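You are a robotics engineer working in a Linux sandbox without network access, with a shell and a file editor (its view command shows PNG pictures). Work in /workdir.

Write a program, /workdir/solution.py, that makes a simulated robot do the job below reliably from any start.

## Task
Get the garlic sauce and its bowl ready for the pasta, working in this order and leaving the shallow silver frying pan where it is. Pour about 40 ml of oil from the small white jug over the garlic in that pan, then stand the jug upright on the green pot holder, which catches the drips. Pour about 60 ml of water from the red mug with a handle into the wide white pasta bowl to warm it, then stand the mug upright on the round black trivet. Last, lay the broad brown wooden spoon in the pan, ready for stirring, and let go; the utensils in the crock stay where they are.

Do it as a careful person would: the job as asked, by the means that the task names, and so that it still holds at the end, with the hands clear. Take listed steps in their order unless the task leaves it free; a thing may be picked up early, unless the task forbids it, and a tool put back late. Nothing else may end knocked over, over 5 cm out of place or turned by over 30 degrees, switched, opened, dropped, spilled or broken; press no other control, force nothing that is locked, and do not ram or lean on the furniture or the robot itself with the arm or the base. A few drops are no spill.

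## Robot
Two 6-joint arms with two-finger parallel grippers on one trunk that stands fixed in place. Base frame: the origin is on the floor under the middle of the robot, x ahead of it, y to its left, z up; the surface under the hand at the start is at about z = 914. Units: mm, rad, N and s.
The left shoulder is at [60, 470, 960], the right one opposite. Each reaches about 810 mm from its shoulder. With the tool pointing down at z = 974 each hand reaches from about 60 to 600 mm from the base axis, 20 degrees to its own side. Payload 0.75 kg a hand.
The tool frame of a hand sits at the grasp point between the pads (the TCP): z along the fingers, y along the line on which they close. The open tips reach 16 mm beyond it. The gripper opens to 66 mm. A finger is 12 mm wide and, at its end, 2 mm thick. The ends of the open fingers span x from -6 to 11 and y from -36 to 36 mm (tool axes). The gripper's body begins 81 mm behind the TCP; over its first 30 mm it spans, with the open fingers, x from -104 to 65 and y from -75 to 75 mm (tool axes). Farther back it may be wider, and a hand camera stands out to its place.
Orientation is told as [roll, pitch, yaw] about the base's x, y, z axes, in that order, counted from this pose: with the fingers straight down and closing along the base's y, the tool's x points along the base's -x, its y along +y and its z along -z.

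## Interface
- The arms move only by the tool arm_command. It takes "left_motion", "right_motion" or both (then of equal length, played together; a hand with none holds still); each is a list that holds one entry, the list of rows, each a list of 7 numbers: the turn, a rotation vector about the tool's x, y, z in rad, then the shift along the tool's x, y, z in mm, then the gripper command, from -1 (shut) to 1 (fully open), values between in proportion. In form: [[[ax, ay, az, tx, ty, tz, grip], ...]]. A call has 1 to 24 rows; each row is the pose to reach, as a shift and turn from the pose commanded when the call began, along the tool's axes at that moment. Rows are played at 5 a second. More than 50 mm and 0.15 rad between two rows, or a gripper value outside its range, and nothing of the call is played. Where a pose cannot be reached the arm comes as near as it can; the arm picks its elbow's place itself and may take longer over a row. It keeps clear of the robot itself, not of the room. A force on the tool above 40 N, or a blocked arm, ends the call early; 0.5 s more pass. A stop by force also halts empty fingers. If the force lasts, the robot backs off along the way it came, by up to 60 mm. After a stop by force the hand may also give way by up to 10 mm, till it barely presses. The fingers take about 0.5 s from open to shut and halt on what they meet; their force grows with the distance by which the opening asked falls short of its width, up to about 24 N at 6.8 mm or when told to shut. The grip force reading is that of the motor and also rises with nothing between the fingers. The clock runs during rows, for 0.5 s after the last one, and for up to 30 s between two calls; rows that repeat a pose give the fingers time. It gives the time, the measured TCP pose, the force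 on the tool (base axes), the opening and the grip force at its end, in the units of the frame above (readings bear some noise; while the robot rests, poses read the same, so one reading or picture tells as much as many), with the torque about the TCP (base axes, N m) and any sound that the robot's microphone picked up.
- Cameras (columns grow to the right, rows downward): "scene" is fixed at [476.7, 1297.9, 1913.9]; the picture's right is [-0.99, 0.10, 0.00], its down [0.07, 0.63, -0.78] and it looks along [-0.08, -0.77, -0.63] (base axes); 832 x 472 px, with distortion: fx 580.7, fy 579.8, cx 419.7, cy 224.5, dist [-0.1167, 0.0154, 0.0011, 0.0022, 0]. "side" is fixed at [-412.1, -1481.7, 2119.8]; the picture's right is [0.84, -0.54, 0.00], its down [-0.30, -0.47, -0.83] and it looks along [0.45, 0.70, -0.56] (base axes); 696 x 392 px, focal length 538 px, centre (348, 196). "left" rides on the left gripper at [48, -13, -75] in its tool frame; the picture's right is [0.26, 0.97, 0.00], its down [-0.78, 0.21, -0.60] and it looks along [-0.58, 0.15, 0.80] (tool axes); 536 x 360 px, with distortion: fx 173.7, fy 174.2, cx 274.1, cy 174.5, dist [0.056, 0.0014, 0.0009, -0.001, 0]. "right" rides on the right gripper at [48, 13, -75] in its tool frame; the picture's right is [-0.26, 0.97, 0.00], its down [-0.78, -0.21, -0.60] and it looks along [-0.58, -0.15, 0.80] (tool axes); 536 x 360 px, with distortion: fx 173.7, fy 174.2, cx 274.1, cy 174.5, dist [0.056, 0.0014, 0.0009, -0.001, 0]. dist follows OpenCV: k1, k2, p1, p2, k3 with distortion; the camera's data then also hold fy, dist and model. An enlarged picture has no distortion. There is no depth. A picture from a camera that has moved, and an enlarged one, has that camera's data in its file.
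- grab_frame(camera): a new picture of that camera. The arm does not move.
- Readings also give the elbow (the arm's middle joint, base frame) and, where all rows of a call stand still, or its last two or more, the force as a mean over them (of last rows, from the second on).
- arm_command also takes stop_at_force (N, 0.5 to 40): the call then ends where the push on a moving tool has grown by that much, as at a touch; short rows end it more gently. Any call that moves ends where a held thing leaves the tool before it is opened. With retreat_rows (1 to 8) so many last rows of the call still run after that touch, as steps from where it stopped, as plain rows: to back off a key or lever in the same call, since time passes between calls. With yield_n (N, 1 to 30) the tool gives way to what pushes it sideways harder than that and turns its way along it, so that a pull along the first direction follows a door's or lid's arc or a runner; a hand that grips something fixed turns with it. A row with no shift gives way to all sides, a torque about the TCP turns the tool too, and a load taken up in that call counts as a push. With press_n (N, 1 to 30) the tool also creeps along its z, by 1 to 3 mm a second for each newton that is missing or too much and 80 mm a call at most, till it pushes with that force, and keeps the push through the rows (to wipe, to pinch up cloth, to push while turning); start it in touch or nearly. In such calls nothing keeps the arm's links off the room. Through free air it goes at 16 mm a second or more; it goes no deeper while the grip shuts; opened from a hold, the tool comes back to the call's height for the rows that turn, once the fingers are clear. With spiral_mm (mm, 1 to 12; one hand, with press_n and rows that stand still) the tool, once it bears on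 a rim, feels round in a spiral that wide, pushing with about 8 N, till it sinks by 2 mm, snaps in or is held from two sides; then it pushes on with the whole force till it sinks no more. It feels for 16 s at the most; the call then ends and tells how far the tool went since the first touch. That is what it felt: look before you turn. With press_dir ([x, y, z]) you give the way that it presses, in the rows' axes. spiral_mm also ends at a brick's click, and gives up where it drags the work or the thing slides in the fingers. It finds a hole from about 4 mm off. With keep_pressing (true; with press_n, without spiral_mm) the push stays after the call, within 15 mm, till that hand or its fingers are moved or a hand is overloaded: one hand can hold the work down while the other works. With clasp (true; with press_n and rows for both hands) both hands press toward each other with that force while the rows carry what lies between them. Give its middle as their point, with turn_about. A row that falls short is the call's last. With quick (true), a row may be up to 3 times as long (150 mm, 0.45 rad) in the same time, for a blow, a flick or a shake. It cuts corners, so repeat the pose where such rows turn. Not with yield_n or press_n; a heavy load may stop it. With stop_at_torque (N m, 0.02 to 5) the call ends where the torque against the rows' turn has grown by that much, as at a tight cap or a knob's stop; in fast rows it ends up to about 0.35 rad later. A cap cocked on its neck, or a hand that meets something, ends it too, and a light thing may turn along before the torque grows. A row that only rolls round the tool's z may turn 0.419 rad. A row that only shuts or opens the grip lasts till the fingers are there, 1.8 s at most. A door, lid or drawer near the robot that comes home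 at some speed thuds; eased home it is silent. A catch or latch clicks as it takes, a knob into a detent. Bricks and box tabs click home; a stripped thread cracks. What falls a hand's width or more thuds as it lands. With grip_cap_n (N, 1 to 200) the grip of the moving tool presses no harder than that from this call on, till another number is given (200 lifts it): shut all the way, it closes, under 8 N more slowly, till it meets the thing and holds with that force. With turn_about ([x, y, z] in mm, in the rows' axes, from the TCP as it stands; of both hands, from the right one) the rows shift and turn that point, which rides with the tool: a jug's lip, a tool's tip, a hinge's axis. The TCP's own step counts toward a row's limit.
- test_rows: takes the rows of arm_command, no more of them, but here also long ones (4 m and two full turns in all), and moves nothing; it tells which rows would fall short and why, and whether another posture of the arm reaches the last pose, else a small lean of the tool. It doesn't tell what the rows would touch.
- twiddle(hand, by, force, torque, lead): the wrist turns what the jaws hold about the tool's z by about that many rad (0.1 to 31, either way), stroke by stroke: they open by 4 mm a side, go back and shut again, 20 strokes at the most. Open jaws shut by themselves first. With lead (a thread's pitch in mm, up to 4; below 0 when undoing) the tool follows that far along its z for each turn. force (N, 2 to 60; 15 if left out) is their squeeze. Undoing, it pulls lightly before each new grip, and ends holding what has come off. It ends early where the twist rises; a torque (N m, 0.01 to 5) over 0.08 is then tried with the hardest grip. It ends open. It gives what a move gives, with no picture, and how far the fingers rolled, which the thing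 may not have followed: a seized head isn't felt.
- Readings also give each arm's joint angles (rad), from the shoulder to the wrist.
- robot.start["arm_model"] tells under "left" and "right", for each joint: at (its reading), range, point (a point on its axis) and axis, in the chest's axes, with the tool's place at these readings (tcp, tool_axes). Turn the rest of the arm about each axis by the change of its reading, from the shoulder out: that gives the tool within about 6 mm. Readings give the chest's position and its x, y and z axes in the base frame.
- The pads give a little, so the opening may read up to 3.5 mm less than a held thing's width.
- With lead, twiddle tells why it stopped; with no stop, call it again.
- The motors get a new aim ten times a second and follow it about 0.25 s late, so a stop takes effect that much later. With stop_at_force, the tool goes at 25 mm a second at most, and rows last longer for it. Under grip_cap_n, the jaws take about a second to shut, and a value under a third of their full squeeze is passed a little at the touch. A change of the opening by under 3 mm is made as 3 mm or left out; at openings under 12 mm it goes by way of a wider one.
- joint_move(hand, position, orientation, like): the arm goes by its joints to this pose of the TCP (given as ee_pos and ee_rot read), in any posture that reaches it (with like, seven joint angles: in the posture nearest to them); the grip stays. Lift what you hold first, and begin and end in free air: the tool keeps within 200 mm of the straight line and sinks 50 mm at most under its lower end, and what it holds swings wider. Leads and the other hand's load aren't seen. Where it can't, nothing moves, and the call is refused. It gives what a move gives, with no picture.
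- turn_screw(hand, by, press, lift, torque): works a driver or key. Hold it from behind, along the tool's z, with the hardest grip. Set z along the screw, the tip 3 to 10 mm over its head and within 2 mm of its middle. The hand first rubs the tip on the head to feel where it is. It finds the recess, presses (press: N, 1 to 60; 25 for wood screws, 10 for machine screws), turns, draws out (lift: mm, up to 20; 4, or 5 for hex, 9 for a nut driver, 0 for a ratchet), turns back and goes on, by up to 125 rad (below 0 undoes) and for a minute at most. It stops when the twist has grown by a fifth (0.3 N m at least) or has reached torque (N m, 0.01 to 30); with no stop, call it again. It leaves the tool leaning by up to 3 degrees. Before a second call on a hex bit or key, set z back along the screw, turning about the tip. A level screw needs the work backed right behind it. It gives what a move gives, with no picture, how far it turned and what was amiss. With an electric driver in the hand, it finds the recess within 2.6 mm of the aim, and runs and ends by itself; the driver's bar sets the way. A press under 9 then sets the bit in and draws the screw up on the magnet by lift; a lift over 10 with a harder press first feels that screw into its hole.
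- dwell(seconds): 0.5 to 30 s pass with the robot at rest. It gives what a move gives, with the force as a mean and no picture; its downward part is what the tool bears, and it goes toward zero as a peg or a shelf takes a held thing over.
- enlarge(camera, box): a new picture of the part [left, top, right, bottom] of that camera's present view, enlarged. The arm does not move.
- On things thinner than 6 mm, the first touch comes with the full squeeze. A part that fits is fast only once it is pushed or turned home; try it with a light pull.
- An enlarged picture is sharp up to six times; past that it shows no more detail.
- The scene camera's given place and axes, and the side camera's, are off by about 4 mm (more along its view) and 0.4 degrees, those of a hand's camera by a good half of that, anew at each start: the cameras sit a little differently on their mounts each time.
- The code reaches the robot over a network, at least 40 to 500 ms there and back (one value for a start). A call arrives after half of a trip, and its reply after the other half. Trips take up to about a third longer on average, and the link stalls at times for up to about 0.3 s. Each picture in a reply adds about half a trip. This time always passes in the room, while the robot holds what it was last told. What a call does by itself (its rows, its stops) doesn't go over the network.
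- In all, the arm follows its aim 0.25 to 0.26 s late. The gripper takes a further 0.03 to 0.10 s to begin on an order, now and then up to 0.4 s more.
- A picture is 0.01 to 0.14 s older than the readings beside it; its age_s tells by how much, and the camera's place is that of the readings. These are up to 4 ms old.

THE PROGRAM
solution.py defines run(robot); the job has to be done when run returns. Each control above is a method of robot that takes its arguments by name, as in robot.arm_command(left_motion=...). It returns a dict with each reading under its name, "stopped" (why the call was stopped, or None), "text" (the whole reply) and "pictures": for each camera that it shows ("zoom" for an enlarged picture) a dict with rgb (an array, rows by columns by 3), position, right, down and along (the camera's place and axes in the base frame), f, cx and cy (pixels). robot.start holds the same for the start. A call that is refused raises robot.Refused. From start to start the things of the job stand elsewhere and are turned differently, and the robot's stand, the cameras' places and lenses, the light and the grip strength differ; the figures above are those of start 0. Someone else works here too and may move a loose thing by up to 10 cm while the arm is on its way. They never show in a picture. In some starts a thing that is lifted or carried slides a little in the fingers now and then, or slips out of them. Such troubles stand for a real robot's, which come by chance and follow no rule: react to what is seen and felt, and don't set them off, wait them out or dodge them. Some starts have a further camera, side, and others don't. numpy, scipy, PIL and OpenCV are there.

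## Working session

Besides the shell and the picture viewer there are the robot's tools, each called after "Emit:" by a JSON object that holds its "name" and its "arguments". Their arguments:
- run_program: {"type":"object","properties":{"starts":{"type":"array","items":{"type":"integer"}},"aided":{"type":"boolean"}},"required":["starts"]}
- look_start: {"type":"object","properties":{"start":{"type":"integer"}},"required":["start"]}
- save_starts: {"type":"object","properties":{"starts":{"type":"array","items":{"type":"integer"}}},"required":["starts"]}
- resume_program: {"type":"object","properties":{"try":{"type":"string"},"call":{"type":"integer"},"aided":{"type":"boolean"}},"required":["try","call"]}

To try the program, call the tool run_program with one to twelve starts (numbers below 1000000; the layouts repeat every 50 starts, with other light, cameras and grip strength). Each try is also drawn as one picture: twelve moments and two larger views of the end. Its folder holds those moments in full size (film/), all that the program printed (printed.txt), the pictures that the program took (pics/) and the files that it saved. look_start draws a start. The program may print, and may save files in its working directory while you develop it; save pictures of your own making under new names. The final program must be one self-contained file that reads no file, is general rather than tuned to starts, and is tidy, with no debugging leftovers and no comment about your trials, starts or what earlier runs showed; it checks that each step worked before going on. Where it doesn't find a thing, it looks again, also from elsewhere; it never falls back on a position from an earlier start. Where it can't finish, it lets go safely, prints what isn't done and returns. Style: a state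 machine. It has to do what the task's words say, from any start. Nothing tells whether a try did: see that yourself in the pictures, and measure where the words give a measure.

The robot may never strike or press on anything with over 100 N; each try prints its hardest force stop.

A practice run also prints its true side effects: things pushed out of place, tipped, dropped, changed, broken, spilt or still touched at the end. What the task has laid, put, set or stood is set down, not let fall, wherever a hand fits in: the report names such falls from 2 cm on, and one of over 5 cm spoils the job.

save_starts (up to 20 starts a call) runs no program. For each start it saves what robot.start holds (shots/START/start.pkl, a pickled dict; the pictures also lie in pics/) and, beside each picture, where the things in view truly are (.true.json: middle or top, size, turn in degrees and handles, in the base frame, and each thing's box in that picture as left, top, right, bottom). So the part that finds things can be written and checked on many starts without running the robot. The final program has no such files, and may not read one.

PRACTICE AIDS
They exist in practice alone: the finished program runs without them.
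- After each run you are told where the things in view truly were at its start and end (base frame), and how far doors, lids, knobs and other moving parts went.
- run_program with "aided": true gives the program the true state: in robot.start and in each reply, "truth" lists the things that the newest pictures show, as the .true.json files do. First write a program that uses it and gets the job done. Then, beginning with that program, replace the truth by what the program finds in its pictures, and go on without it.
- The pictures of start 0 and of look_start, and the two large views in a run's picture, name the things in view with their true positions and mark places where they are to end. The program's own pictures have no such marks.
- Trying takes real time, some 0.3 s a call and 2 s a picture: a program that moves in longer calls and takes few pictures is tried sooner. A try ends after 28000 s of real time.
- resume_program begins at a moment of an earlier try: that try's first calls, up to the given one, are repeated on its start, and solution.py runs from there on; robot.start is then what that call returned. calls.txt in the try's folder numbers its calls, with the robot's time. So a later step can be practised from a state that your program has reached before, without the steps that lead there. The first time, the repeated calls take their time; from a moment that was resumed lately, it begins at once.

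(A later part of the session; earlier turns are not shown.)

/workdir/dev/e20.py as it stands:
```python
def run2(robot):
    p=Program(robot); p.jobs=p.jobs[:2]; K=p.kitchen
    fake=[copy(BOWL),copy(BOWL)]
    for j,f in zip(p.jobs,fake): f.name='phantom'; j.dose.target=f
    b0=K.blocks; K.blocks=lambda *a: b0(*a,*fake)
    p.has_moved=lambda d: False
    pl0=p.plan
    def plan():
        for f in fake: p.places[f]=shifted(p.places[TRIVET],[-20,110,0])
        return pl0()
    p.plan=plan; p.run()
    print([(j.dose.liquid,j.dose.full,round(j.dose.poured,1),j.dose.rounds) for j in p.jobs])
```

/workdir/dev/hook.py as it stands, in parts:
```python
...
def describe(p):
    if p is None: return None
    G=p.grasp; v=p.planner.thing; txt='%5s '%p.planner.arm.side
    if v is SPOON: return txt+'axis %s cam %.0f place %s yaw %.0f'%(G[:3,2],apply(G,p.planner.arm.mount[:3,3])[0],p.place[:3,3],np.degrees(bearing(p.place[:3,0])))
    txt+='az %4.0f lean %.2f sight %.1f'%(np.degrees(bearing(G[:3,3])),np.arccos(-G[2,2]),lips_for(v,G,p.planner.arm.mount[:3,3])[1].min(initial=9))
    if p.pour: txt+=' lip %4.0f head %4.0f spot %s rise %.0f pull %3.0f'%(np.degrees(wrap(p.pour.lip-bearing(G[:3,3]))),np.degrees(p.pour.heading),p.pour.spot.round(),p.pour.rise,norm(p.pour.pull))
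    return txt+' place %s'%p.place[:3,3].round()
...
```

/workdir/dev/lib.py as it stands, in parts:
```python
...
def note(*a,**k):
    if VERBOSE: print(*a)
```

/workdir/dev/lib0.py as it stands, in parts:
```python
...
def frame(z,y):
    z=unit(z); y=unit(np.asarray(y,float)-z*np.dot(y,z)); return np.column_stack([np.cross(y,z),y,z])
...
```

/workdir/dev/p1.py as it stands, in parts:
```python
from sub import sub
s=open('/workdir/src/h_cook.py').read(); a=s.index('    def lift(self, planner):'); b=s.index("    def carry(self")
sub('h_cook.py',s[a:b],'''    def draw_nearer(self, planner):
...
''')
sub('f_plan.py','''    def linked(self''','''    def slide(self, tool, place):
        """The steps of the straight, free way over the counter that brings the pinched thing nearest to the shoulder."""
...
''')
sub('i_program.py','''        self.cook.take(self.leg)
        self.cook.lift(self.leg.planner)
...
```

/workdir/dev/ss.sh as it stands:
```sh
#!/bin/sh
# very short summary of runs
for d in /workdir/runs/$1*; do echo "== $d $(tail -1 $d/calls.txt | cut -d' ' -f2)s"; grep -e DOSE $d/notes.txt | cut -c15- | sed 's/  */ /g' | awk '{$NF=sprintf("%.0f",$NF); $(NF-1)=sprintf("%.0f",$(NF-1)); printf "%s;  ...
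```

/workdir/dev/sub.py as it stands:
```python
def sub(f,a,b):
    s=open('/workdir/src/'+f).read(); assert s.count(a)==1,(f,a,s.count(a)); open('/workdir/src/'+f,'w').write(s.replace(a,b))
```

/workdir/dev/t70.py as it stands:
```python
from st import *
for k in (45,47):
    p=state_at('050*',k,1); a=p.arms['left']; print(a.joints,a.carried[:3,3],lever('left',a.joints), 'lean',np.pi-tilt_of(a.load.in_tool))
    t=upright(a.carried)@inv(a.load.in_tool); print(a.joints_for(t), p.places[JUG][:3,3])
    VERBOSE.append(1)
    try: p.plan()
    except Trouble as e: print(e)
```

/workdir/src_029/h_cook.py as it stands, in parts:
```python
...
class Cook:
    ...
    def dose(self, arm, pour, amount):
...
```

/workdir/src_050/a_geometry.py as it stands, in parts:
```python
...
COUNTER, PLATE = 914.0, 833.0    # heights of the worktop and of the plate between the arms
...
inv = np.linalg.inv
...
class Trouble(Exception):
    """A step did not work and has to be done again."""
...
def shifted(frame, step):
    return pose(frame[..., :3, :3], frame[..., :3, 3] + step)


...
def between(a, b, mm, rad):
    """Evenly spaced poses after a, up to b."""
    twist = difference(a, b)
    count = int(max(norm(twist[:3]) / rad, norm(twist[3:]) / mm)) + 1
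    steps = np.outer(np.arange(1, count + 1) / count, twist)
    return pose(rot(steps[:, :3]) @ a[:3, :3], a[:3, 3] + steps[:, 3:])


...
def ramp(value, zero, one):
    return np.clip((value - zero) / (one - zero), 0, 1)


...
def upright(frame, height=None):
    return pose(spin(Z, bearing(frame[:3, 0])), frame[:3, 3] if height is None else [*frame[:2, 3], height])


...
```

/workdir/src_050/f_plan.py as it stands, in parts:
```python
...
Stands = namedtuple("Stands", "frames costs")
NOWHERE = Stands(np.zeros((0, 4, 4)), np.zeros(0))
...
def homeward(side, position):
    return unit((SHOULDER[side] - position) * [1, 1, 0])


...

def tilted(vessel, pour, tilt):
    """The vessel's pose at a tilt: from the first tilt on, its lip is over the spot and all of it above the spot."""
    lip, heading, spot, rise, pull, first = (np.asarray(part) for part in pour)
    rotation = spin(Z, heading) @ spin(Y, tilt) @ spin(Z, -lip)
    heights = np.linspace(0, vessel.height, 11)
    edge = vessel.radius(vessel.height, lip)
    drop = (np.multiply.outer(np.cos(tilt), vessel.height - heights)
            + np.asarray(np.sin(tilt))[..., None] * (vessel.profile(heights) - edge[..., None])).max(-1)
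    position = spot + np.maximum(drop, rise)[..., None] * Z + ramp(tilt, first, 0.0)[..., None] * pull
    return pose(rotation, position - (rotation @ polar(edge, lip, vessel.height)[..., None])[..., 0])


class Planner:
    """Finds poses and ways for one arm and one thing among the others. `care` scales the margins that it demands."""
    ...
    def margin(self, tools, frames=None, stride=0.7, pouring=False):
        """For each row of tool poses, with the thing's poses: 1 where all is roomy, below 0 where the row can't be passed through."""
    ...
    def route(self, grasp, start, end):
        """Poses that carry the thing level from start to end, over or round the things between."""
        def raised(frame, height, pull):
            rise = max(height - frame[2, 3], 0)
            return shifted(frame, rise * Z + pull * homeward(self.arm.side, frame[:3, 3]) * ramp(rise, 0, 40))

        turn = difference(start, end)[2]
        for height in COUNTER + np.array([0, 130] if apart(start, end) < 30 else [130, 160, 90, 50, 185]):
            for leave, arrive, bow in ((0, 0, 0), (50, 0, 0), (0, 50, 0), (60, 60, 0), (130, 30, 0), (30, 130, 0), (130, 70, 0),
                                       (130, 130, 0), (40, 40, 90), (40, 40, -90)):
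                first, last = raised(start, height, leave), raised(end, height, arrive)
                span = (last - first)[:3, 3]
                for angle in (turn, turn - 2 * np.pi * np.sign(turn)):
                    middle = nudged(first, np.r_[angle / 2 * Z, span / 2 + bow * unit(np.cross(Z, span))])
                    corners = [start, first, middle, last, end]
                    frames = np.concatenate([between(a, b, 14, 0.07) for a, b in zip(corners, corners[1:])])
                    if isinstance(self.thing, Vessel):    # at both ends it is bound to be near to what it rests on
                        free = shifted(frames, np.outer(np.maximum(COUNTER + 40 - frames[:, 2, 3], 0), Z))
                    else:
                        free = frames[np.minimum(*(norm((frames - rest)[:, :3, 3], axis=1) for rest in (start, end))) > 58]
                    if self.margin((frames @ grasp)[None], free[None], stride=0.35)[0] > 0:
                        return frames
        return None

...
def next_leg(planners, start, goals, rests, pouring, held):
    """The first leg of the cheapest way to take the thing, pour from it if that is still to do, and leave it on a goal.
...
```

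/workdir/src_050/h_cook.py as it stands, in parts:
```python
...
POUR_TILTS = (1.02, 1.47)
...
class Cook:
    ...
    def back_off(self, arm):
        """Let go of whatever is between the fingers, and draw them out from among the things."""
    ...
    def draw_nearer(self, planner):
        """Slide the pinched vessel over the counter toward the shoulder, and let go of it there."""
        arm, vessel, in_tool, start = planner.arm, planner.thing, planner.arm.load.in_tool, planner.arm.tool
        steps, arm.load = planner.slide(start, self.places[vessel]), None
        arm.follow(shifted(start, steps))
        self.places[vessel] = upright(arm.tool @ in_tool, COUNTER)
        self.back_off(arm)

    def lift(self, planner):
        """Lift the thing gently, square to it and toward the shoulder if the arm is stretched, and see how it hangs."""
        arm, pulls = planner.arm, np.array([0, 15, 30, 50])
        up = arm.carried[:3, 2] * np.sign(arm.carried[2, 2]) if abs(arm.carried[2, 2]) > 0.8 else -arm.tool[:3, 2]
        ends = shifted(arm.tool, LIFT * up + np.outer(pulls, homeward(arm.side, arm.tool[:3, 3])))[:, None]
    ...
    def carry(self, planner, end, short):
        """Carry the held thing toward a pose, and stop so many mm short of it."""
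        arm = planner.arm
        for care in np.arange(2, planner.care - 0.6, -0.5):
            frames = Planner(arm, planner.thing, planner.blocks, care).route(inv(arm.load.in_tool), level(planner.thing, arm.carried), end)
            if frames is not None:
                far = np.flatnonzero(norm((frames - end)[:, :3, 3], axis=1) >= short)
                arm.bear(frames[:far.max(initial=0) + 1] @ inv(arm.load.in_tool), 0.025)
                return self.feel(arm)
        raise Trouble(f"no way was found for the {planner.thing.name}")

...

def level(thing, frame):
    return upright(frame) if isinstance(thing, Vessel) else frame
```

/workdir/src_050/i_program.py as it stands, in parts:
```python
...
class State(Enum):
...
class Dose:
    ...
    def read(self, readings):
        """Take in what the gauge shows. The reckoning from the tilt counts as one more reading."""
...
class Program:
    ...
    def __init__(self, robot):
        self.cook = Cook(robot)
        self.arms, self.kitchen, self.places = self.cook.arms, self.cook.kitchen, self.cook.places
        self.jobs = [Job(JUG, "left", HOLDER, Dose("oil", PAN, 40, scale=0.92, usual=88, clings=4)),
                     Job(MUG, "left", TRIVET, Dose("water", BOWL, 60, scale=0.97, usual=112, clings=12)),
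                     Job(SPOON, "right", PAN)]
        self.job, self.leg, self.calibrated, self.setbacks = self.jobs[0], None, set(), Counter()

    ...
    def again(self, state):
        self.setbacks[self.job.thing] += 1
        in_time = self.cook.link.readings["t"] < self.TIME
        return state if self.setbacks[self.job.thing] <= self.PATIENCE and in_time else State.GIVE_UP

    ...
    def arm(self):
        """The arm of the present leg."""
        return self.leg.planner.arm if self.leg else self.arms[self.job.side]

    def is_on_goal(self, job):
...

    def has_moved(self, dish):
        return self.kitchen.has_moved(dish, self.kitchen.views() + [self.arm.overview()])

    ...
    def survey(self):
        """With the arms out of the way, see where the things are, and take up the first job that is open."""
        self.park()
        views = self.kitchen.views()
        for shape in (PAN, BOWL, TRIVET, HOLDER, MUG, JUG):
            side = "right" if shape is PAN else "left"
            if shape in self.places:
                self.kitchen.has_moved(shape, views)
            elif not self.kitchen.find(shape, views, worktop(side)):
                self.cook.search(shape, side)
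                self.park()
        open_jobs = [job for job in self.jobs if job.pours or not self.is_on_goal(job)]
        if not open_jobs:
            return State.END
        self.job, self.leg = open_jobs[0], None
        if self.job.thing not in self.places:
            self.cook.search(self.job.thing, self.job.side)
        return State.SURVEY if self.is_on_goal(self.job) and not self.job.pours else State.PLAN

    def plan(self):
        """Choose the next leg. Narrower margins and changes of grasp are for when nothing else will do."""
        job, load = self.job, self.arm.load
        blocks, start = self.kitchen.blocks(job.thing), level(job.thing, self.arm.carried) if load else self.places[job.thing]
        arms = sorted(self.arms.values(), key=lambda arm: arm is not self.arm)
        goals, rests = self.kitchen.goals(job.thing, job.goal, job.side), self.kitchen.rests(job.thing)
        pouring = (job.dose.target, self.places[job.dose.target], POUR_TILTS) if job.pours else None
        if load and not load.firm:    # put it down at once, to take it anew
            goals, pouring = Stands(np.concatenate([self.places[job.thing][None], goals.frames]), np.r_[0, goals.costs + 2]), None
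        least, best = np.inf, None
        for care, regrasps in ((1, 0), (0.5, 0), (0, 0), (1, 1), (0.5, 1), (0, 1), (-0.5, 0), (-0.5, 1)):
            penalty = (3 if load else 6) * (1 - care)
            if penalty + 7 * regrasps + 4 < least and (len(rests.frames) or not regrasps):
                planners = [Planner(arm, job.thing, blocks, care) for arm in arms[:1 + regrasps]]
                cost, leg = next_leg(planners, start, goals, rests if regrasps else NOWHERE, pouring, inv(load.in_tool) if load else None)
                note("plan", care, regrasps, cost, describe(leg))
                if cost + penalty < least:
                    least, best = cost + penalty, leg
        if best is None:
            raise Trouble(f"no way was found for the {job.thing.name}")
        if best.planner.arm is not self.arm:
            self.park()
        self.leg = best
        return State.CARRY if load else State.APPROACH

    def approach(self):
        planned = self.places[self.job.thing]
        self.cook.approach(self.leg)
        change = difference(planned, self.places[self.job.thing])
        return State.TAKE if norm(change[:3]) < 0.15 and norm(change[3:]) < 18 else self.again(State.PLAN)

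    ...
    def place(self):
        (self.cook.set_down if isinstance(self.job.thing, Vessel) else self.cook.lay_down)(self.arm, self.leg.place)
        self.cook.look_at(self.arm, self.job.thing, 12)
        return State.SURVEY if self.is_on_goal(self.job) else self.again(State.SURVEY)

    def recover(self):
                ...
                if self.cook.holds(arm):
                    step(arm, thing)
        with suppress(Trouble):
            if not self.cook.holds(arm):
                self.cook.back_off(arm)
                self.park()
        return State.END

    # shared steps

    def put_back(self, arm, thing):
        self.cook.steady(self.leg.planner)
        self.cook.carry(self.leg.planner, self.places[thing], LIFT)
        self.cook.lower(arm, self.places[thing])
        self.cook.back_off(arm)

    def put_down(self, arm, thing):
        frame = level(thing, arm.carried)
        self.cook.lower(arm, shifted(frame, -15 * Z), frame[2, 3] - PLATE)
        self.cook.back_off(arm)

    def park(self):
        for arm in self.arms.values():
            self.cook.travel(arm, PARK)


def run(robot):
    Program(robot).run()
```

```bash
cd /workdir/dev; export OMP_NUM_THREADS=1; python3 - <<'E'
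from sub import sub
sub('f_plan.py','''        """Poses that carry the thing level from start to end, over or round the things between."""
        def raised(frame, height, pull):
            rise = max(height - frame[2, 3], 0)
            return shifted(frame, rise * Z + pull * homeward(self.arm.side, frame[:3, 3]) * ramp(rise, 0, 40))
''','''        """Poses that carry the thing from start to end, over or round the things between. A vessel is levelled first."""
        def raised(frame, height, pull):
            rise = max(height - frame[2, 3], 0)
            pull *= ramp(rise + max(frame[2, 3] - COUNTER - 40, 0), 0, 40)
            return shifted(level(self.thing, frame), rise * Z + pull * homeward(self.arm.side, frame[:3, 3]))
''')
sub('f_plan.py','''                    if self.margin((frames @ grasp)[None], free[None], stride=0.35)[0] > 0:
''','''                    if self.margin((frames[min(2, len(frames) - 1):] @ grasp)[None], free[None], stride=0.35)[0] > 0:
''')
sub('f_plan.py','''def tilted(vessel, pour, tilt):''','''def level(thing, frame):
    return upright(frame) if isinstance(thing, Vessel) else frame


def tilted(vessel, pour, tilt):''')
sub('h_cook.py','''        self.back_off(arm)


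def level(thing, frame):
    return upright(frame) if isinstance(thing, Vessel) else frame
''','''        self.back_off(arm)
''')
sub('h_cook.py','level(planner.thing, arm.carried), end)','arm.carried, end)')
sub('i_program.py','level(job.thing, self.arm.carried) if load','self.arm.carried if load')
E
python3 t70.py
```

```text
[0.67 0.61 0.86 0.2  1.12 2.76] [560.79  67.   947.67] 449.68226031476115 lean 0.4390288078188531
(array([0.7 , 0.94, 0.19, 0.1 , 1.57, 2.84]), np.float64(-0.11010814260056137)) [505.24 264.13 922.  ]
plan 1 0 inf None
plan 0.5 0 inf None
plan 0 0 inf None
plan 1 1 13.39837041998332  left az  -75 lean 0.44 sight 0.0 lip -180 head   72 spot [544. 519. 978.] rise 20 pull   0 place [ 95.   0. 833.]
plan 0.5 1 10.708120313729344  left az  -75 lean 0.44 sight 0.0 lip -180 head   72 spot [544. 519. 978.] rise 20 pull   0 place [ 95.   0. 833.]
plan -0.5 0 inf None
[0.65 0.54 0.84 0.2  1.22 2.77] [547.95  84.05 988.47] 431.69705353037955 lean 0.4343240802085502
(array([0.69, 0.87, 0.19, 0.1 , 1.65, 2.84]), np.float64(-0.11176764198514558)) [505.24 264.13 922.  ]
plan 1 0 inf None
plan 0.5 0 inf None
plan 0 0 inf None
plan 1 1 13.39837041998332  left az  -75 lean 0.43 sight 0.0 lip -180 head   72 spot [544. 519. 978.] rise 20 pull   0 place [ 95.   0. 833.]
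plan 0.5 1 10.708120313729344  left az  -75 lean 0.43 sight 0.0 lip -180 head   72 spot [544. 519. 978.] rise 20 pull   0 place [ 95.   0. 833.]
plan -0.5 0 inf None
```

```bash
cd /workdir/dev; export OMP_NUM_THREADS=1; python3 - <<'E'
from sub import sub
s=open('/workdir/src/i_program.py').read()
a=s.index('    def plan(self):'); b=s.index('    def approach(self):')
s=s[:a]+'''    def plan(self):
        """Choose the next leg. A thing that has slid too far in the fingers for the job is put down, to be taken anew."""
        job, load = self.job, self.arm.load
        goals = self.kitchen.goals(job.thing, job.goal, job.side)
        pouring = (job.dose.target, self.places[job.dose.target], POUR_TILTS) if job.pours else None
        leg = self.cheapest_leg(goals, pouring) if not load or load.firm else None
        if load and leg is None:
            leg = self.cheapest_leg(Stands(np.concatenate([self.places[job.thing][None], goals.frames]), np.r_[0, goals.costs + 2]), None)
        if leg is None:
            raise Trouble(f"no way was found for the {job.thing.name}")
        if leg.planner.arm is not self.arm:
            self.park()
        self.leg = leg
        return State.CARRY if load else State.APPROACH

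'''+s[b:]
open('/workdir/src/i_program.py','w').write(s)
sub('i_program.py','''    # shared steps

''','''    # shared steps

    def cheapest_leg(self, goals, pouring):
        """Narrower margins and changes of grasp are for when nothing else will do."""
        thing, load = self.job.thing, self.arm.load
        blocks, rests = self.kitchen.blocks(thing), self.kitchen.rests(thing)
        start, held = (self.arm.carried, inv(load.in_tool)) if load else (self.places[thing], None)
        arms = sorted(self.arms.values(), key=lambda arm: arm is not self.arm)
        least, best = np.inf, None
        for care, regrasps in ((1, 0), (0.5, 0), (0, 0), (1, 1), (0.5, 1), (0, 1), (-0.5, 0), (-0.5, 1)):
            penalty = (3 if load else 6) * (1 - care)
            if penalty + 7 * regrasps + 4 < least and (len(rests.frames) or not regrasps):
                planners = [Planner(arm, thing, blocks, care) for arm in arms[:1 + regrasps]]
                cost, leg = next_leg(planners, start, goals, rests if regrasps else NOWHERE, pouring, held)
                note("plan", care, regrasps, cost, describe(leg))
                if cost + penalty < least:
                    least, best = cost + penalty, leg
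        return best

''')
sub('i_program.py','''        return State.SURVEY if self.is_on_goal(self.job) else self.again(State.SURVEY)
''','''        return State.SURVEY if self.is_done(self.job) else self.again(State.SURVEY)
''')
sub('i_program.py','''        open_jobs = [job for job in self.jobs if job.pours or not self.is_on_goal(job)]
''','''        open_jobs = [job for job in self.jobs if not self.is_done(job)]
''')
sub('i_program.py','''        return State.SURVEY if self.is_on_goal(self.job) and not self.job.pours else State.PLAN
''','''        return State.SURVEY if self.is_done(self.job) else State.PLAN
''')
sub('i_program.py','''    def has_moved(self, dish):
''','''    def is_done(self, job):
        return not job.pours and self.is_on_goal(job)

    def has_moved(self, dish):
''')
E
python3 t70.py | grep -v inf; sed -e 's/p.jobs=p.jobs\[:2\]/p.jobs=p.jobs[1:2]; p.job=p.jobs[0]/' e20.py > e23.py; cat e23.py; ./mk.sh e23.py
```

```text
[0.67 0.61 0.86 0.2  1.12 2.76] [560.79  67.   947.67] 449.68226031476115 lean 0.4390288078188531
(array([0.7 , 0.94, 0.19, 0.1 , 1.57, 2.84]), np.float64(-0.11010814260056137)) [505.24 264.13 922.  ]
plan 1 1 13.39837041998332  left az  -75 lean 0.44 sight 0.0 lip -180 head   72 spot [544. 519. 978.] rise 20 pull   0 place [ 95.   0. 833.]
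plan 0.5 1 10.708120313729344  left az  -75 lean 0.44 sight 0.0 lip -180 head   72 spot [544. 519. 978.] rise 20 pull   0 place [ 95.   0. 833.]
[0.65 0.54 0.84 0.2  1.22 2.77] [547.95  84.05 988.47] 431.69705353037955 lean 0.4343240802085502
(array([0.69, 0.87, 0.19, 0.1 , 1.65, 2.84]), np.float64(-0.11176764198514558)) [505.24 264.13 922.  ]
plan 1 1 13.39837041998332  left az  -75 lean 0.43 sight 0.0 lip -180 head   72 spot [544. 519. 978.] rise 20 pull   0 place [ 95.   0. 833.]
plan 0.5 1 10.708120313729344  left az  -75 lean 0.43 sight 0.0 lip -180 head   72 spot [544. 519. 978.] rise 20 pull   0 place [ 95.   0. 833.]
def run2(robot):
    p=Program(robot); p.jobs=p.jobs[1:2]; p.job=p.jobs[0]; K=p.kitchen
    fake=[copy(BOWL),copy(BOWL)]
    for j,f in zip(p.jobs,fake): f.name='phantom'; j.dose.target=f
    b0=K.blocks; K.blocks=lambda *a: b0(*a,*fake)
    p.has_moved=lambda d: False
    pl0=p.plan
    def plan():
        for f in fake: p.places[f]=shifted(p.places[TRIVET],[-20,110,0])
        return pl0()
    p.plan=plan; p.run()
    print([(j.dose.liquid,j.dose.full,round(j.dose.poured,1),j.dose.rounds) for j in p.jobs])
```

Emit:
{"name": "run_program", "arguments": {"starts": [3,5,7,9,11,13], "aided": true}}

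```text
start 3: the program ran to its end; ended at 169 s after 114 calls; force stops 0; side effects: spilled 59 ml or g; something was spilt; picture: runs/051_start3/film.png
truly, at the start (base frame, mm): milk jug middle [357.0, 157.0, 964.0], turned -165.0 degrees; frying pan middle [429.0, -192.0, 978.0], turned -118.0 degrees; pot holder middle [410.0, 330.0, 920.0], turned -90.0 degrees; mug middle [535.0, 180.0, 961.0], turned -178.0 degrees; pasta bowl middle [408.0, 608.0, 936.0], turned -95.0 degrees; trivet middle [610.0, 330.0, 923.0], turned -90.0 degrees; wooden spoon middle [588.0, -494.0, 943.0], turned -90.0 degrees; burner grate middle [472.0, -538.0, 922.0], turned -90.0 degrees; front right burner knob middle [303.0, -519.0, 838.0], turned to 0.0 degrees (shut 0.0, open 165.0); back right burner knob middle [303.0, -619.0, 838.0], turned to 0.0 degrees (shut 0.0, open 165.0); oven knob middle [303.0, -317.0, 838.0], turned to 0.0 degrees (shut 0.0, open 265.0); stock pot lid middle [699.0, -538.0, 1094.0], turned 0.0 degrees; back left burner knob middle [303.0, -15.0, 838.0], turned to 0.0 degrees (shut 0.0, open 165.0); stock pot middle [699.0, -538.0, 1003.0], turned 0.0 degrees
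truly, at the end (base frame, mm): milk jug middle [357.0, 157.0, 964.0], turned -165.0 degrees; frying pan middle [429.0, -192.0, 978.0], turned -118.0 degrees; pot holder middle [410.0, 330.0, 920.0], turned -90.0 degrees; mug middle [594.0, 333.0, 979.0], turned 174.0 degrees; pasta bowl middle [408.0, 608.0, 936.0], turned -95.0 degrees; trivet middle [610.0, 330.0, 923.0], turned -90.0 degrees; wooden spoon middle [588.0, -494.0, 943.0], turned -90.0 degrees
truly, parts that move: front right burner knob turns from 0 (shut) to 165 (open) degrees: 0 at the start, 0 to 0 on the way, 0 at the end; back right burner knob turns from 0 (shut) to 165 (open) degrees: 0 at the start, 0 to 0 on the way, 0 at the end; oven knob turns from 0 (shut) to 265 (open) degrees: 0 at the start, 0 to 0 on the way, 0 at the end; back left burner knob turns from 0 (shut) to 165 (open) degrees: 0 at the start, 0 to 0 on the way, 0 at the end; front left burner knob turns from 0 (shut) to 165 (open) degrees: 0 at the start, 0 to 0 on the way, 0 at the end
[('water', array([107.5, 107. , 104.5]), np.float64(61.0), 2)]

start 5: the program ran to its end; ended at 206 s after 123 calls; force stops 0; side effects: spilled 58 ml or g; something was spilt; picture: runs/051_start5/film.png
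truly, at the start (base frame, mm): milk jug middle [404.0, 170.0, 964.0], turned 160.0 degrees; frying pan middle [429.0, -192.0, 978.0], turned -118.0 degrees; pot holder middle [410.0, 330.0, 920.0], turned -90.0 degrees; mug middle [530.0, 152.0, 961.0], turned -90.0 degrees; pasta bowl middle [416.0, 565.0, 936.0], turned 1.0 degrees; trivet middle [610.0, 330.0, 923.0], turned -90.0 degrees; wooden spoon middle [588.0, -494.0, 943.0], turned -90.0 degrees; burner grate middle [472.0, -538.0, 922.0], turned -90.0 degrees; front right burner knob middle [303.0, -519.0, 838.0], turned to 0.0 degrees (shut 0.0, open 165.0); back right burner knob middle [303.0, -619.0, 838.0], turned to 0.0 degrees (shut 0.0, open 165.0); oven knob middle [303.0, -317.0, 838.0], turned to 0.0 degrees (shut 0.0, open 265.0); back left burner knob middle [303.0, -15.0, 838.0], turned to 0.0 degrees (shut 0.0, open 165.0); stock pot lid middle [699.0, -538.0, 1094.0], turned 0.0 degrees; burner grate middle [472.0, -100.0, 922.0], turned -90.0 degrees; stock pot middle [699.0, -538.0, 1003.0], turned 0.0 degrees
truly, at the end (base frame, mm): milk jug middle [404.0, 170.0, 964.0], turned 160.0 degrees; frying pan middle [429.0, -192.0, 978.0], turned -118.0 degrees; pot holder middle [410.0, 330.0, 920.0], turned -90.0 degrees; mug middle [622.0, 327.0, 979.0], turned -30.0 degrees; pasta bowl middle [416.0, 565.0, 936.0], turned 1.0 degrees; trivet middle [610.0, 330.0, 923.0], turned -90.0 degrees; wooden spoon middle [588.0, -494.0, 943.0], turned -90.0 degrees; back right burner knob middle [303.0, -619.0, 838.0], turned to 0.0 degrees (shut 0.0, open 165.0)
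truly, parts that move: front right burner knob turns from 0 (shut) to 165 (open) degrees: 0 at the start, 0 to 0 on the way, 0 at the end; back right burner knob turns from 0 (shut) to 165 (open) degrees: 0 at the start, 0 to 0 on the way, 0 at the end; oven knob turns from 0 (shut) to 265 (open) degrees: 0 at the start, 0 to 0 on the way, 0 at the end; back left burner knob turns from 0 (shut) to 165 (open) degrees: 0 at the start, 0 to 0 on the way, 0 at the end; hood light knob turns from 0 (shut) to 90 (open) degrees: 90 at the start, 90 to 90 on the way, 90 at the end; front left burner knob turns from 0 (shut) to 165 (open) degrees: 0 at the start, 0 to 0 on the way, 0 at the end; top drawer slides from 0 (shut) to 575 (open) mm: 0 at the start, 0 to 0 on the way, 0 at the end
[('water', array([103.5, 104. , 105. ]), np.float64(61.2), 2)]

start 7: the program ran to its end; ended at 208 s after 128 calls; force stops 0; side effects: spilled 60 ml or g; something was spilt; picture: runs/051_start7/film.png
truly, at the start (base frame, mm): milk jug middle [395.0, 169.0, 964.0], turned -6.0 degrees; frying pan middle [429.0, -192.0, 978.0], turned -118.0 degrees; pot holder middle [380.0, 323.0, 920.0], turned -92.0 degrees; mug middle [574.0, 176.0, 961.0], turned -169.0 degrees; pasta bowl middle [442.0, 632.0, 936.0], turned -82.0 degrees; trivet middle [610.0, 330.0, 923.0], turned -90.0 degrees; wooden spoon middle [588.0, -494.0, 943.0], turned -90.0 degrees; burner grate middle [472.0, -538.0, 922.0], turned -90.0 degrees; front right burner knob middle [303.0, -519.0, 838.0], turned to 0.0 degrees (shut 0.0, open 165.0); back right burner knob middle [303.0, -619.0, 838.0], turned to 0.0 degrees (shut 0.0, open 165.0); oven knob middle [303.0, -317.0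, 838.0], turned to 0.0 degrees (shut 0.0, open 265.0); stock pot lid middle [699.0, -538.0, 1094.0], turned 0.0 degrees; back left burner knob middle [303.0, -15.0, 838.0], turned to 0.0 degrees (shut 0.0, open 165.0); stock pot middle [699.0, -538.0, 1003.0], turned 0.0 degrees
truly, at the end (base frame, mm): milk jug middle [395.0, 169.0, 964.0], turned -6.0 degrees; frying pan middle [429.0, -192.0, 978.0], turned -118.0 degrees; pot holder middle [380.0, 323.0, 920.0], turned -92.0 degrees; mug middle [559.0, 326.0, 979.0], turned -132.0 degrees; pasta bowl middle [442.0, 632.0, 936.0], turned -82.0 degrees; trivet middle [610.0, 330.0, 923.0], turned -90.0 degrees; wooden spoon middle [588.0, -494.0, 943.0], turned -90.0 degrees
truly, parts that move: front right burner knob turns from 0 (shut) to 165 (open) degrees: 0 at the start, 0 to 0 on the way, 0 at the end; back right burner knob turns from 0 (shut) to 165 (open) degrees: 0 at the start, 0 to 0 on the way, 0 at the end; oven knob turns from 0 (shut) to 265 (open) degrees: 0 at the start, 0 to 0 on the way, 0 at the end; back left burner knob turns from 0 (shut) to 165 (open) degrees: 0 at the start, 0 to 0 on the way, 0 at the end; hood light knob turns from 0 (shut) to 90 (open) degrees: 90 at the start, 90 to 90 on the way, 90 at the end; front left burner knob turns from 0 (shut) to 165 (open) degrees: 0 at the start, 0 to 0 on the way, 0 at the end; top drawer slides from 0 (shut) to 575 (open) mm: 0 at the start, 0 to 0 on the way, 0 at the end
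[('water', array([113.5, 114.5, 114. ]), np.float64(62.4), 2)]

start 9: the program ran to its end; ended at 184 s after 110 calls; force stops 0; side effects: spilled 62 ml or g; something was spilt; picture: runs/051_start9/film.png
truly, at the start (base frame, mm): milk jug middle [353.0, 206.0, 964.0], turned -22.0 degrees; frying pan middle [379.0, -142.0, 978.0], turned -118.0 degrees; pot holder middle [360.0, 380.0, 920.0], turned -90.0 degrees; mug middle [554.0, 222.0, 961.0], turned -3.0 degrees; pasta bowl middle [367.0, 651.0, 936.0], turned 163.0 degrees; trivet middle [560.0, 380.0, 923.0], turned -90.0 degrees; wooden spoon middle [538.0, -444.0, 943.0], turned -90.0 degrees; burner grate middle [422.0, -488.0, 922.0], turned -90.0 degrees; front right burner knob middle [253.0, -469.0, 838.0], turned to 0.0 degrees (shut 0.0, open 165.0); back right burner knob middle [253.0, -569.0, 838.0], turned to 0.0 degrees (shut 0.0, open 165.0); stock pot lid middle [649.0, -488.0, 1094.0], turned 0.0 degrees; oven knob middle [253.0, -267.0, 838.0], turned to 0.0 degrees (shut 0.0, open 265.0); stock pot middle [649.0, -488.0, 1003.0], turned 0.0 degrees; burner grate middle [646.0, -488.0, 922.0], turned 90.0 degrees; back left burner knob middle [253.0, 35.0, 838.0], turned to 0.0 degrees (shut 0.0, open 165.0); spoon rest middle [661.0, -298.0, 930.0], turned -1.0 degrees
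truly, at the end (base frame, mm): milk jug middle [353.0, 206.0, 964.0], turned -22.0 degrees; frying pan middle [379.0, -142.0, 978.0], turned -118.0 degrees; pot holder middle [360.0, 380.0, 920.0], turned -90.0 degrees; mug middle [577.0, 389.0, 979.0], turned 29.0 degrees; pasta bowl middle [367.0, 651.0, 936.0], turned 163.0 degrees; trivet middle [560.0, 380.0, 923.0], turned -90.0 degrees; wooden spoon middle [538.0, -444.0, 943.0], turned -90.0 degrees; back right burner knob middle [253.0, -569.0, 838.0], turned to 0.0 degrees (shut 0.0, open 165.0); front right burner knob middle [253.0, -469.0, 838.0], turned to 0.0 degrees (shut 0.0, open 165.0)
truly, parts that move: front right burner knob turns from 0 (shut) to 165 (open) degrees: 0 at the start, 0 to 0 on the way, 0 at the end; back right burner knob turns from 0 (shut) to 165 (open) degrees: 0 at the start, 0 to 0 on the way, 0 at the end; oven knob turns from 0 (shut) to 265 (open) degrees: 0 at the start, 0 to 0 on the way, 0 at the end; back left burner knob turns from 0 (shut) to 165 (open) degrees: 0 at the start, 0 to 0 on the way, 0 at the end; front left burner knob turns from 0 (shut) to 165 (open) degrees: 0 at the start, 0 to 0 on the way, 0 at the end; top drawer slides from 0 (shut) to 575 (open) mm: 0 at the start, 0 to 0 on the way, 0 at the end
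[('water', array([123.5, 123.5, 123. ]), np.float64(66.0), 2)]

start 11: the program ran to its end; ended at 205 s after 113 calls; force stops 0; side effects: spilled 63 ml or g; something was spilt; picture: runs/051_start11/film.png
truly, at the start (base frame, mm): milk jug middle [371.0, 210.0, 964.0], turned -107.0 degrees; frying pan middle [429.0, -142.0, 978.0], turned -118.0 degrees; pot holder middle [410.0, 380.0, 920.0], turned -90.0 degrees; mug middle [583.0, 204.0, 961.0], turned -178.0 degrees; pasta bowl middle [421.0, 667.0, 936.0], turned 104.0 degrees; trivet middle [610.0, 380.0, 923.0], turned -90.0 degrees; wooden spoon middle [588.0, -444.0, 943.0], turned -90.0 degrees; burner grate middle [472.0, -488.0, 922.0], turned -90.0 degrees; front right burner knob middle [303.0, -469.0, 838.0], turned to 0.0 degrees (shut 0.0, open 165.0); back right burner knob middle [303.0, -569.0, 838.0], turned to 0.0 degrees (shut 0.0, open 165.0); oven knob middle [303.0, -267.0, 838.0], turned to 0.0 degrees (shut 0.0, open 265.0); stock pot lid middle [699.0, -488.0, 1094.0], turned 0.0 degrees; stock pot middle [699.0, -488.0, 1003.0], turned 0.0 degrees; back left burner knob middle [303.0, 35.0, 838.0], turned to 0.0 degrees (shut 0.0, open 165.0)
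truly, at the end (base frame, mm): milk jug middle [371.0, 210.0, 964.0], turned -107.0 degrees; frying pan middle [429.0, -142.0, 978.0], turned -118.0 degrees; pot holder middle [410.0, 380.0, 920.0], turned -90.0 degrees; mug middle [598.0, 375.0, 979.0], turned -179.0 degrees; pasta bowl middle [421.0, 667.0, 936.0], turned 104.0 degrees; trivet middle [610.0, 380.0, 923.0], turned -90.0 degrees; wooden spoon middle [588.0, -444.0, 943.0], turned -90.0 degrees
truly, parts that move: front right burner knob turns from 0 (shut) to 165 (open) degrees: 0 at the start, 0 to 0 on the way, 0 at the end; back right burner knob turns from 0 (shut) to 165 (open) degrees: 0 at the start, 0 to 0 on the way, 0 at the end; oven knob turns from 0 (shut) to 265 (open) degrees: 0 at the start, 0 to 0 on the way, 0 at the end; back left burner knob turns from 0 (shut) to 165 (open) degrees: 0 at the start, 0 to 0 on the way, 0 at the end; hood light knob turns from 0 (shut) to 90 (open) degrees: 90 at the start, 90 to 90 on the way, 90 at the end; front left burner knob turns from 0 (shut) to 165 (open) degrees: 0 at the start, 0 to 0 on the way, 0 at the end; top drawer slides from 0 (shut) to 575 (open) mm: 0 at the start, 0 to 0 on the way, 0 at the end; second drawer slides from 0 (shut) to 575 (open) mm: 0 at the start, 0 to 0 on the way, 0 at the end
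[('water', array([117. , 117.5, 116. ]), np.float64(63.5), 2)]

start 13: the program ran to its end; ended at 180 s after 112 calls; force stops 0; side effects: spilled 60 ml or g; something was spilt; picture: runs/051_start13/film.png
truly, at the start (base frame, mm): milk jug middle [400.0, 182.0, 964.0], turned -90.0 degrees; frying pan middle [429.0, -142.0, 978.0], turned -118.0 degrees; pot holder middle [385.0, 401.0, 920.0], turned -13.0 degrees; mug middle [530.0, 202.0, 961.0], turned -90.0 degrees; pasta bowl middle [395.0, 678.0, 936.0], turned 177.0 degrees; trivet middle [610.0, 380.0, 923.0], turned -90.0 degrees; wooden spoon middle [588.0, -444.0, 943.0], turned -90.0 degrees; burner grate middle [472.0, -488.0, 922.0], turned -90.0 degrees; front right burner knob middle [303.0, -469.0, 838.0], turned to 0.0 degrees (shut 0.0, open 165.0); back right burner knob middle [303.0, -569.0, 838.0], turned to 0.0 degrees (shut 0.0, open 165.0); oven knob middle [303.0, -267.0, 838.0], turned to 0.0 degrees (shut 0.0, open 265.0); stock pot lid middle [699.0, -488.0, 1094.0], turned 0.0 degrees; back left burner knob middle [303.0, 35.0, 838.0], turned to 0.0 degrees (shut 0.0, open 165.0); stock pot middle [699.0, -488.0, 1003.0], turned 0.0 degrees
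truly, at the end (base frame, mm): milk jug middle [400.0, 182.0, 964.0], turned -90.0 degrees; frying pan middle [429.0, -142.0, 978.0], turned -118.0 degrees; pot holder middle [385.0, 401.0, 920.0], turned -13.0 degrees; mug middle [632.0, 382.0, 979.0], turned 0.0 degrees; pasta bowl middle [395.0, 678.0, 936.0], turned 177.0 degrees; trivet middle [610.0, 380.0, 923.0], turned -90.0 degrees; wooden spoon middle [588.0, -444.0, 943.0], turned -90.0 degrees; back right burner knob middle [303.0, -569.0, 838.0], turned to 0.0 degrees (shut 0.0, open 165.0)
truly, parts that move: front right burner knob turns from 0 (shut) to 165 (open) degrees: 0 at the start, 0 to 0 on the way, 0 at the end; back right burner knob turns from 0 (shut) to 165 (open) degrees: 0 at the start, 0 to 0 on the way, 0 at the end; oven knob turns from 0 (shut) to 265 (open) degrees: 0 at the start, 0 to 0 on the way, 0 at the end; back left burner knob turns from 0 (shut) to 165 (open) degrees: 0 at the start, 0 to 0 on the way, 0 at the end; hood light knob turns from 0 (shut) to 90 (open) degrees: 90 at the start, 90 to 90 on the way, 90 at the end; front left burner knob turns from 0 (shut) to 165 (open) degrees: 0 at the start, 0 to 0 on the way, 0 at the end
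[('water', array([87. , 88.5, 88.5]), np.float64(64.2), 2)]
```

```bash
cd /workdir/dev; python3 - <<'E'
from sub import sub
sub('i_program.py','scale=0.97','scale=0.96')
E
./ss.sh 051; ./mk.sh none.py
```

```text
== /workdir/runs/051_start11 204.8s
[117. 117.5 116. ] 0 12; [65.5 65.5 65. ] 52 14; [54. 53.5 52. ] 64 12; 
[('water', array([117. , 117.5, 116. ]), np.float64(63.5), 2)]
== /workdir/runs/051_start13 180.3s
[87. 88.5 88.5] 0 12; [29. 29.5 26. ] 58 7; [23.5 23.5 19. ] 64 5; 
[('water', array([87. , 88.5, 88.5]), np.float64(64.2), 2)]
== /workdir/runs/051_start3 169.1s
[107.5 107. 104.5] 0 12; [54.5 53.5 53.5] 53 13; [46.5 46. 46.5] 61 13; 
[('water', array([107.5, 107. , 104.5]), np.float64(61.0), 2)]
== /workdir/runs/051_start5 205.5s
[103.5 104. 105. ] 0 12; [46.5 46.5 47.5] 57 9; [41.5 43.5 45. ] 61 9; 
[('water', array([103.5, 104. , 105. ]), np.float64(61.2), 2)]
== /workdir/runs/051_start7 208.3s
[113.5 114.5 114. ] 0 12; [61.5 63.5 61.5] 52 14; [52.5 51.5 51. ] 62 13; 
[('water', array([113.5, 114.5, 114. ]), np.float64(62.4), 2)]
== /workdir/runs/051_start9 183.4s
[123.5 123.5 123. ] 0 12; [65.5 67. 65.5] 57 9; [57.5 57.5 56.5] 66 5; 
[('water', array([123.5, 123.5, 123. ]), np.float64(66.0), 2)]
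```

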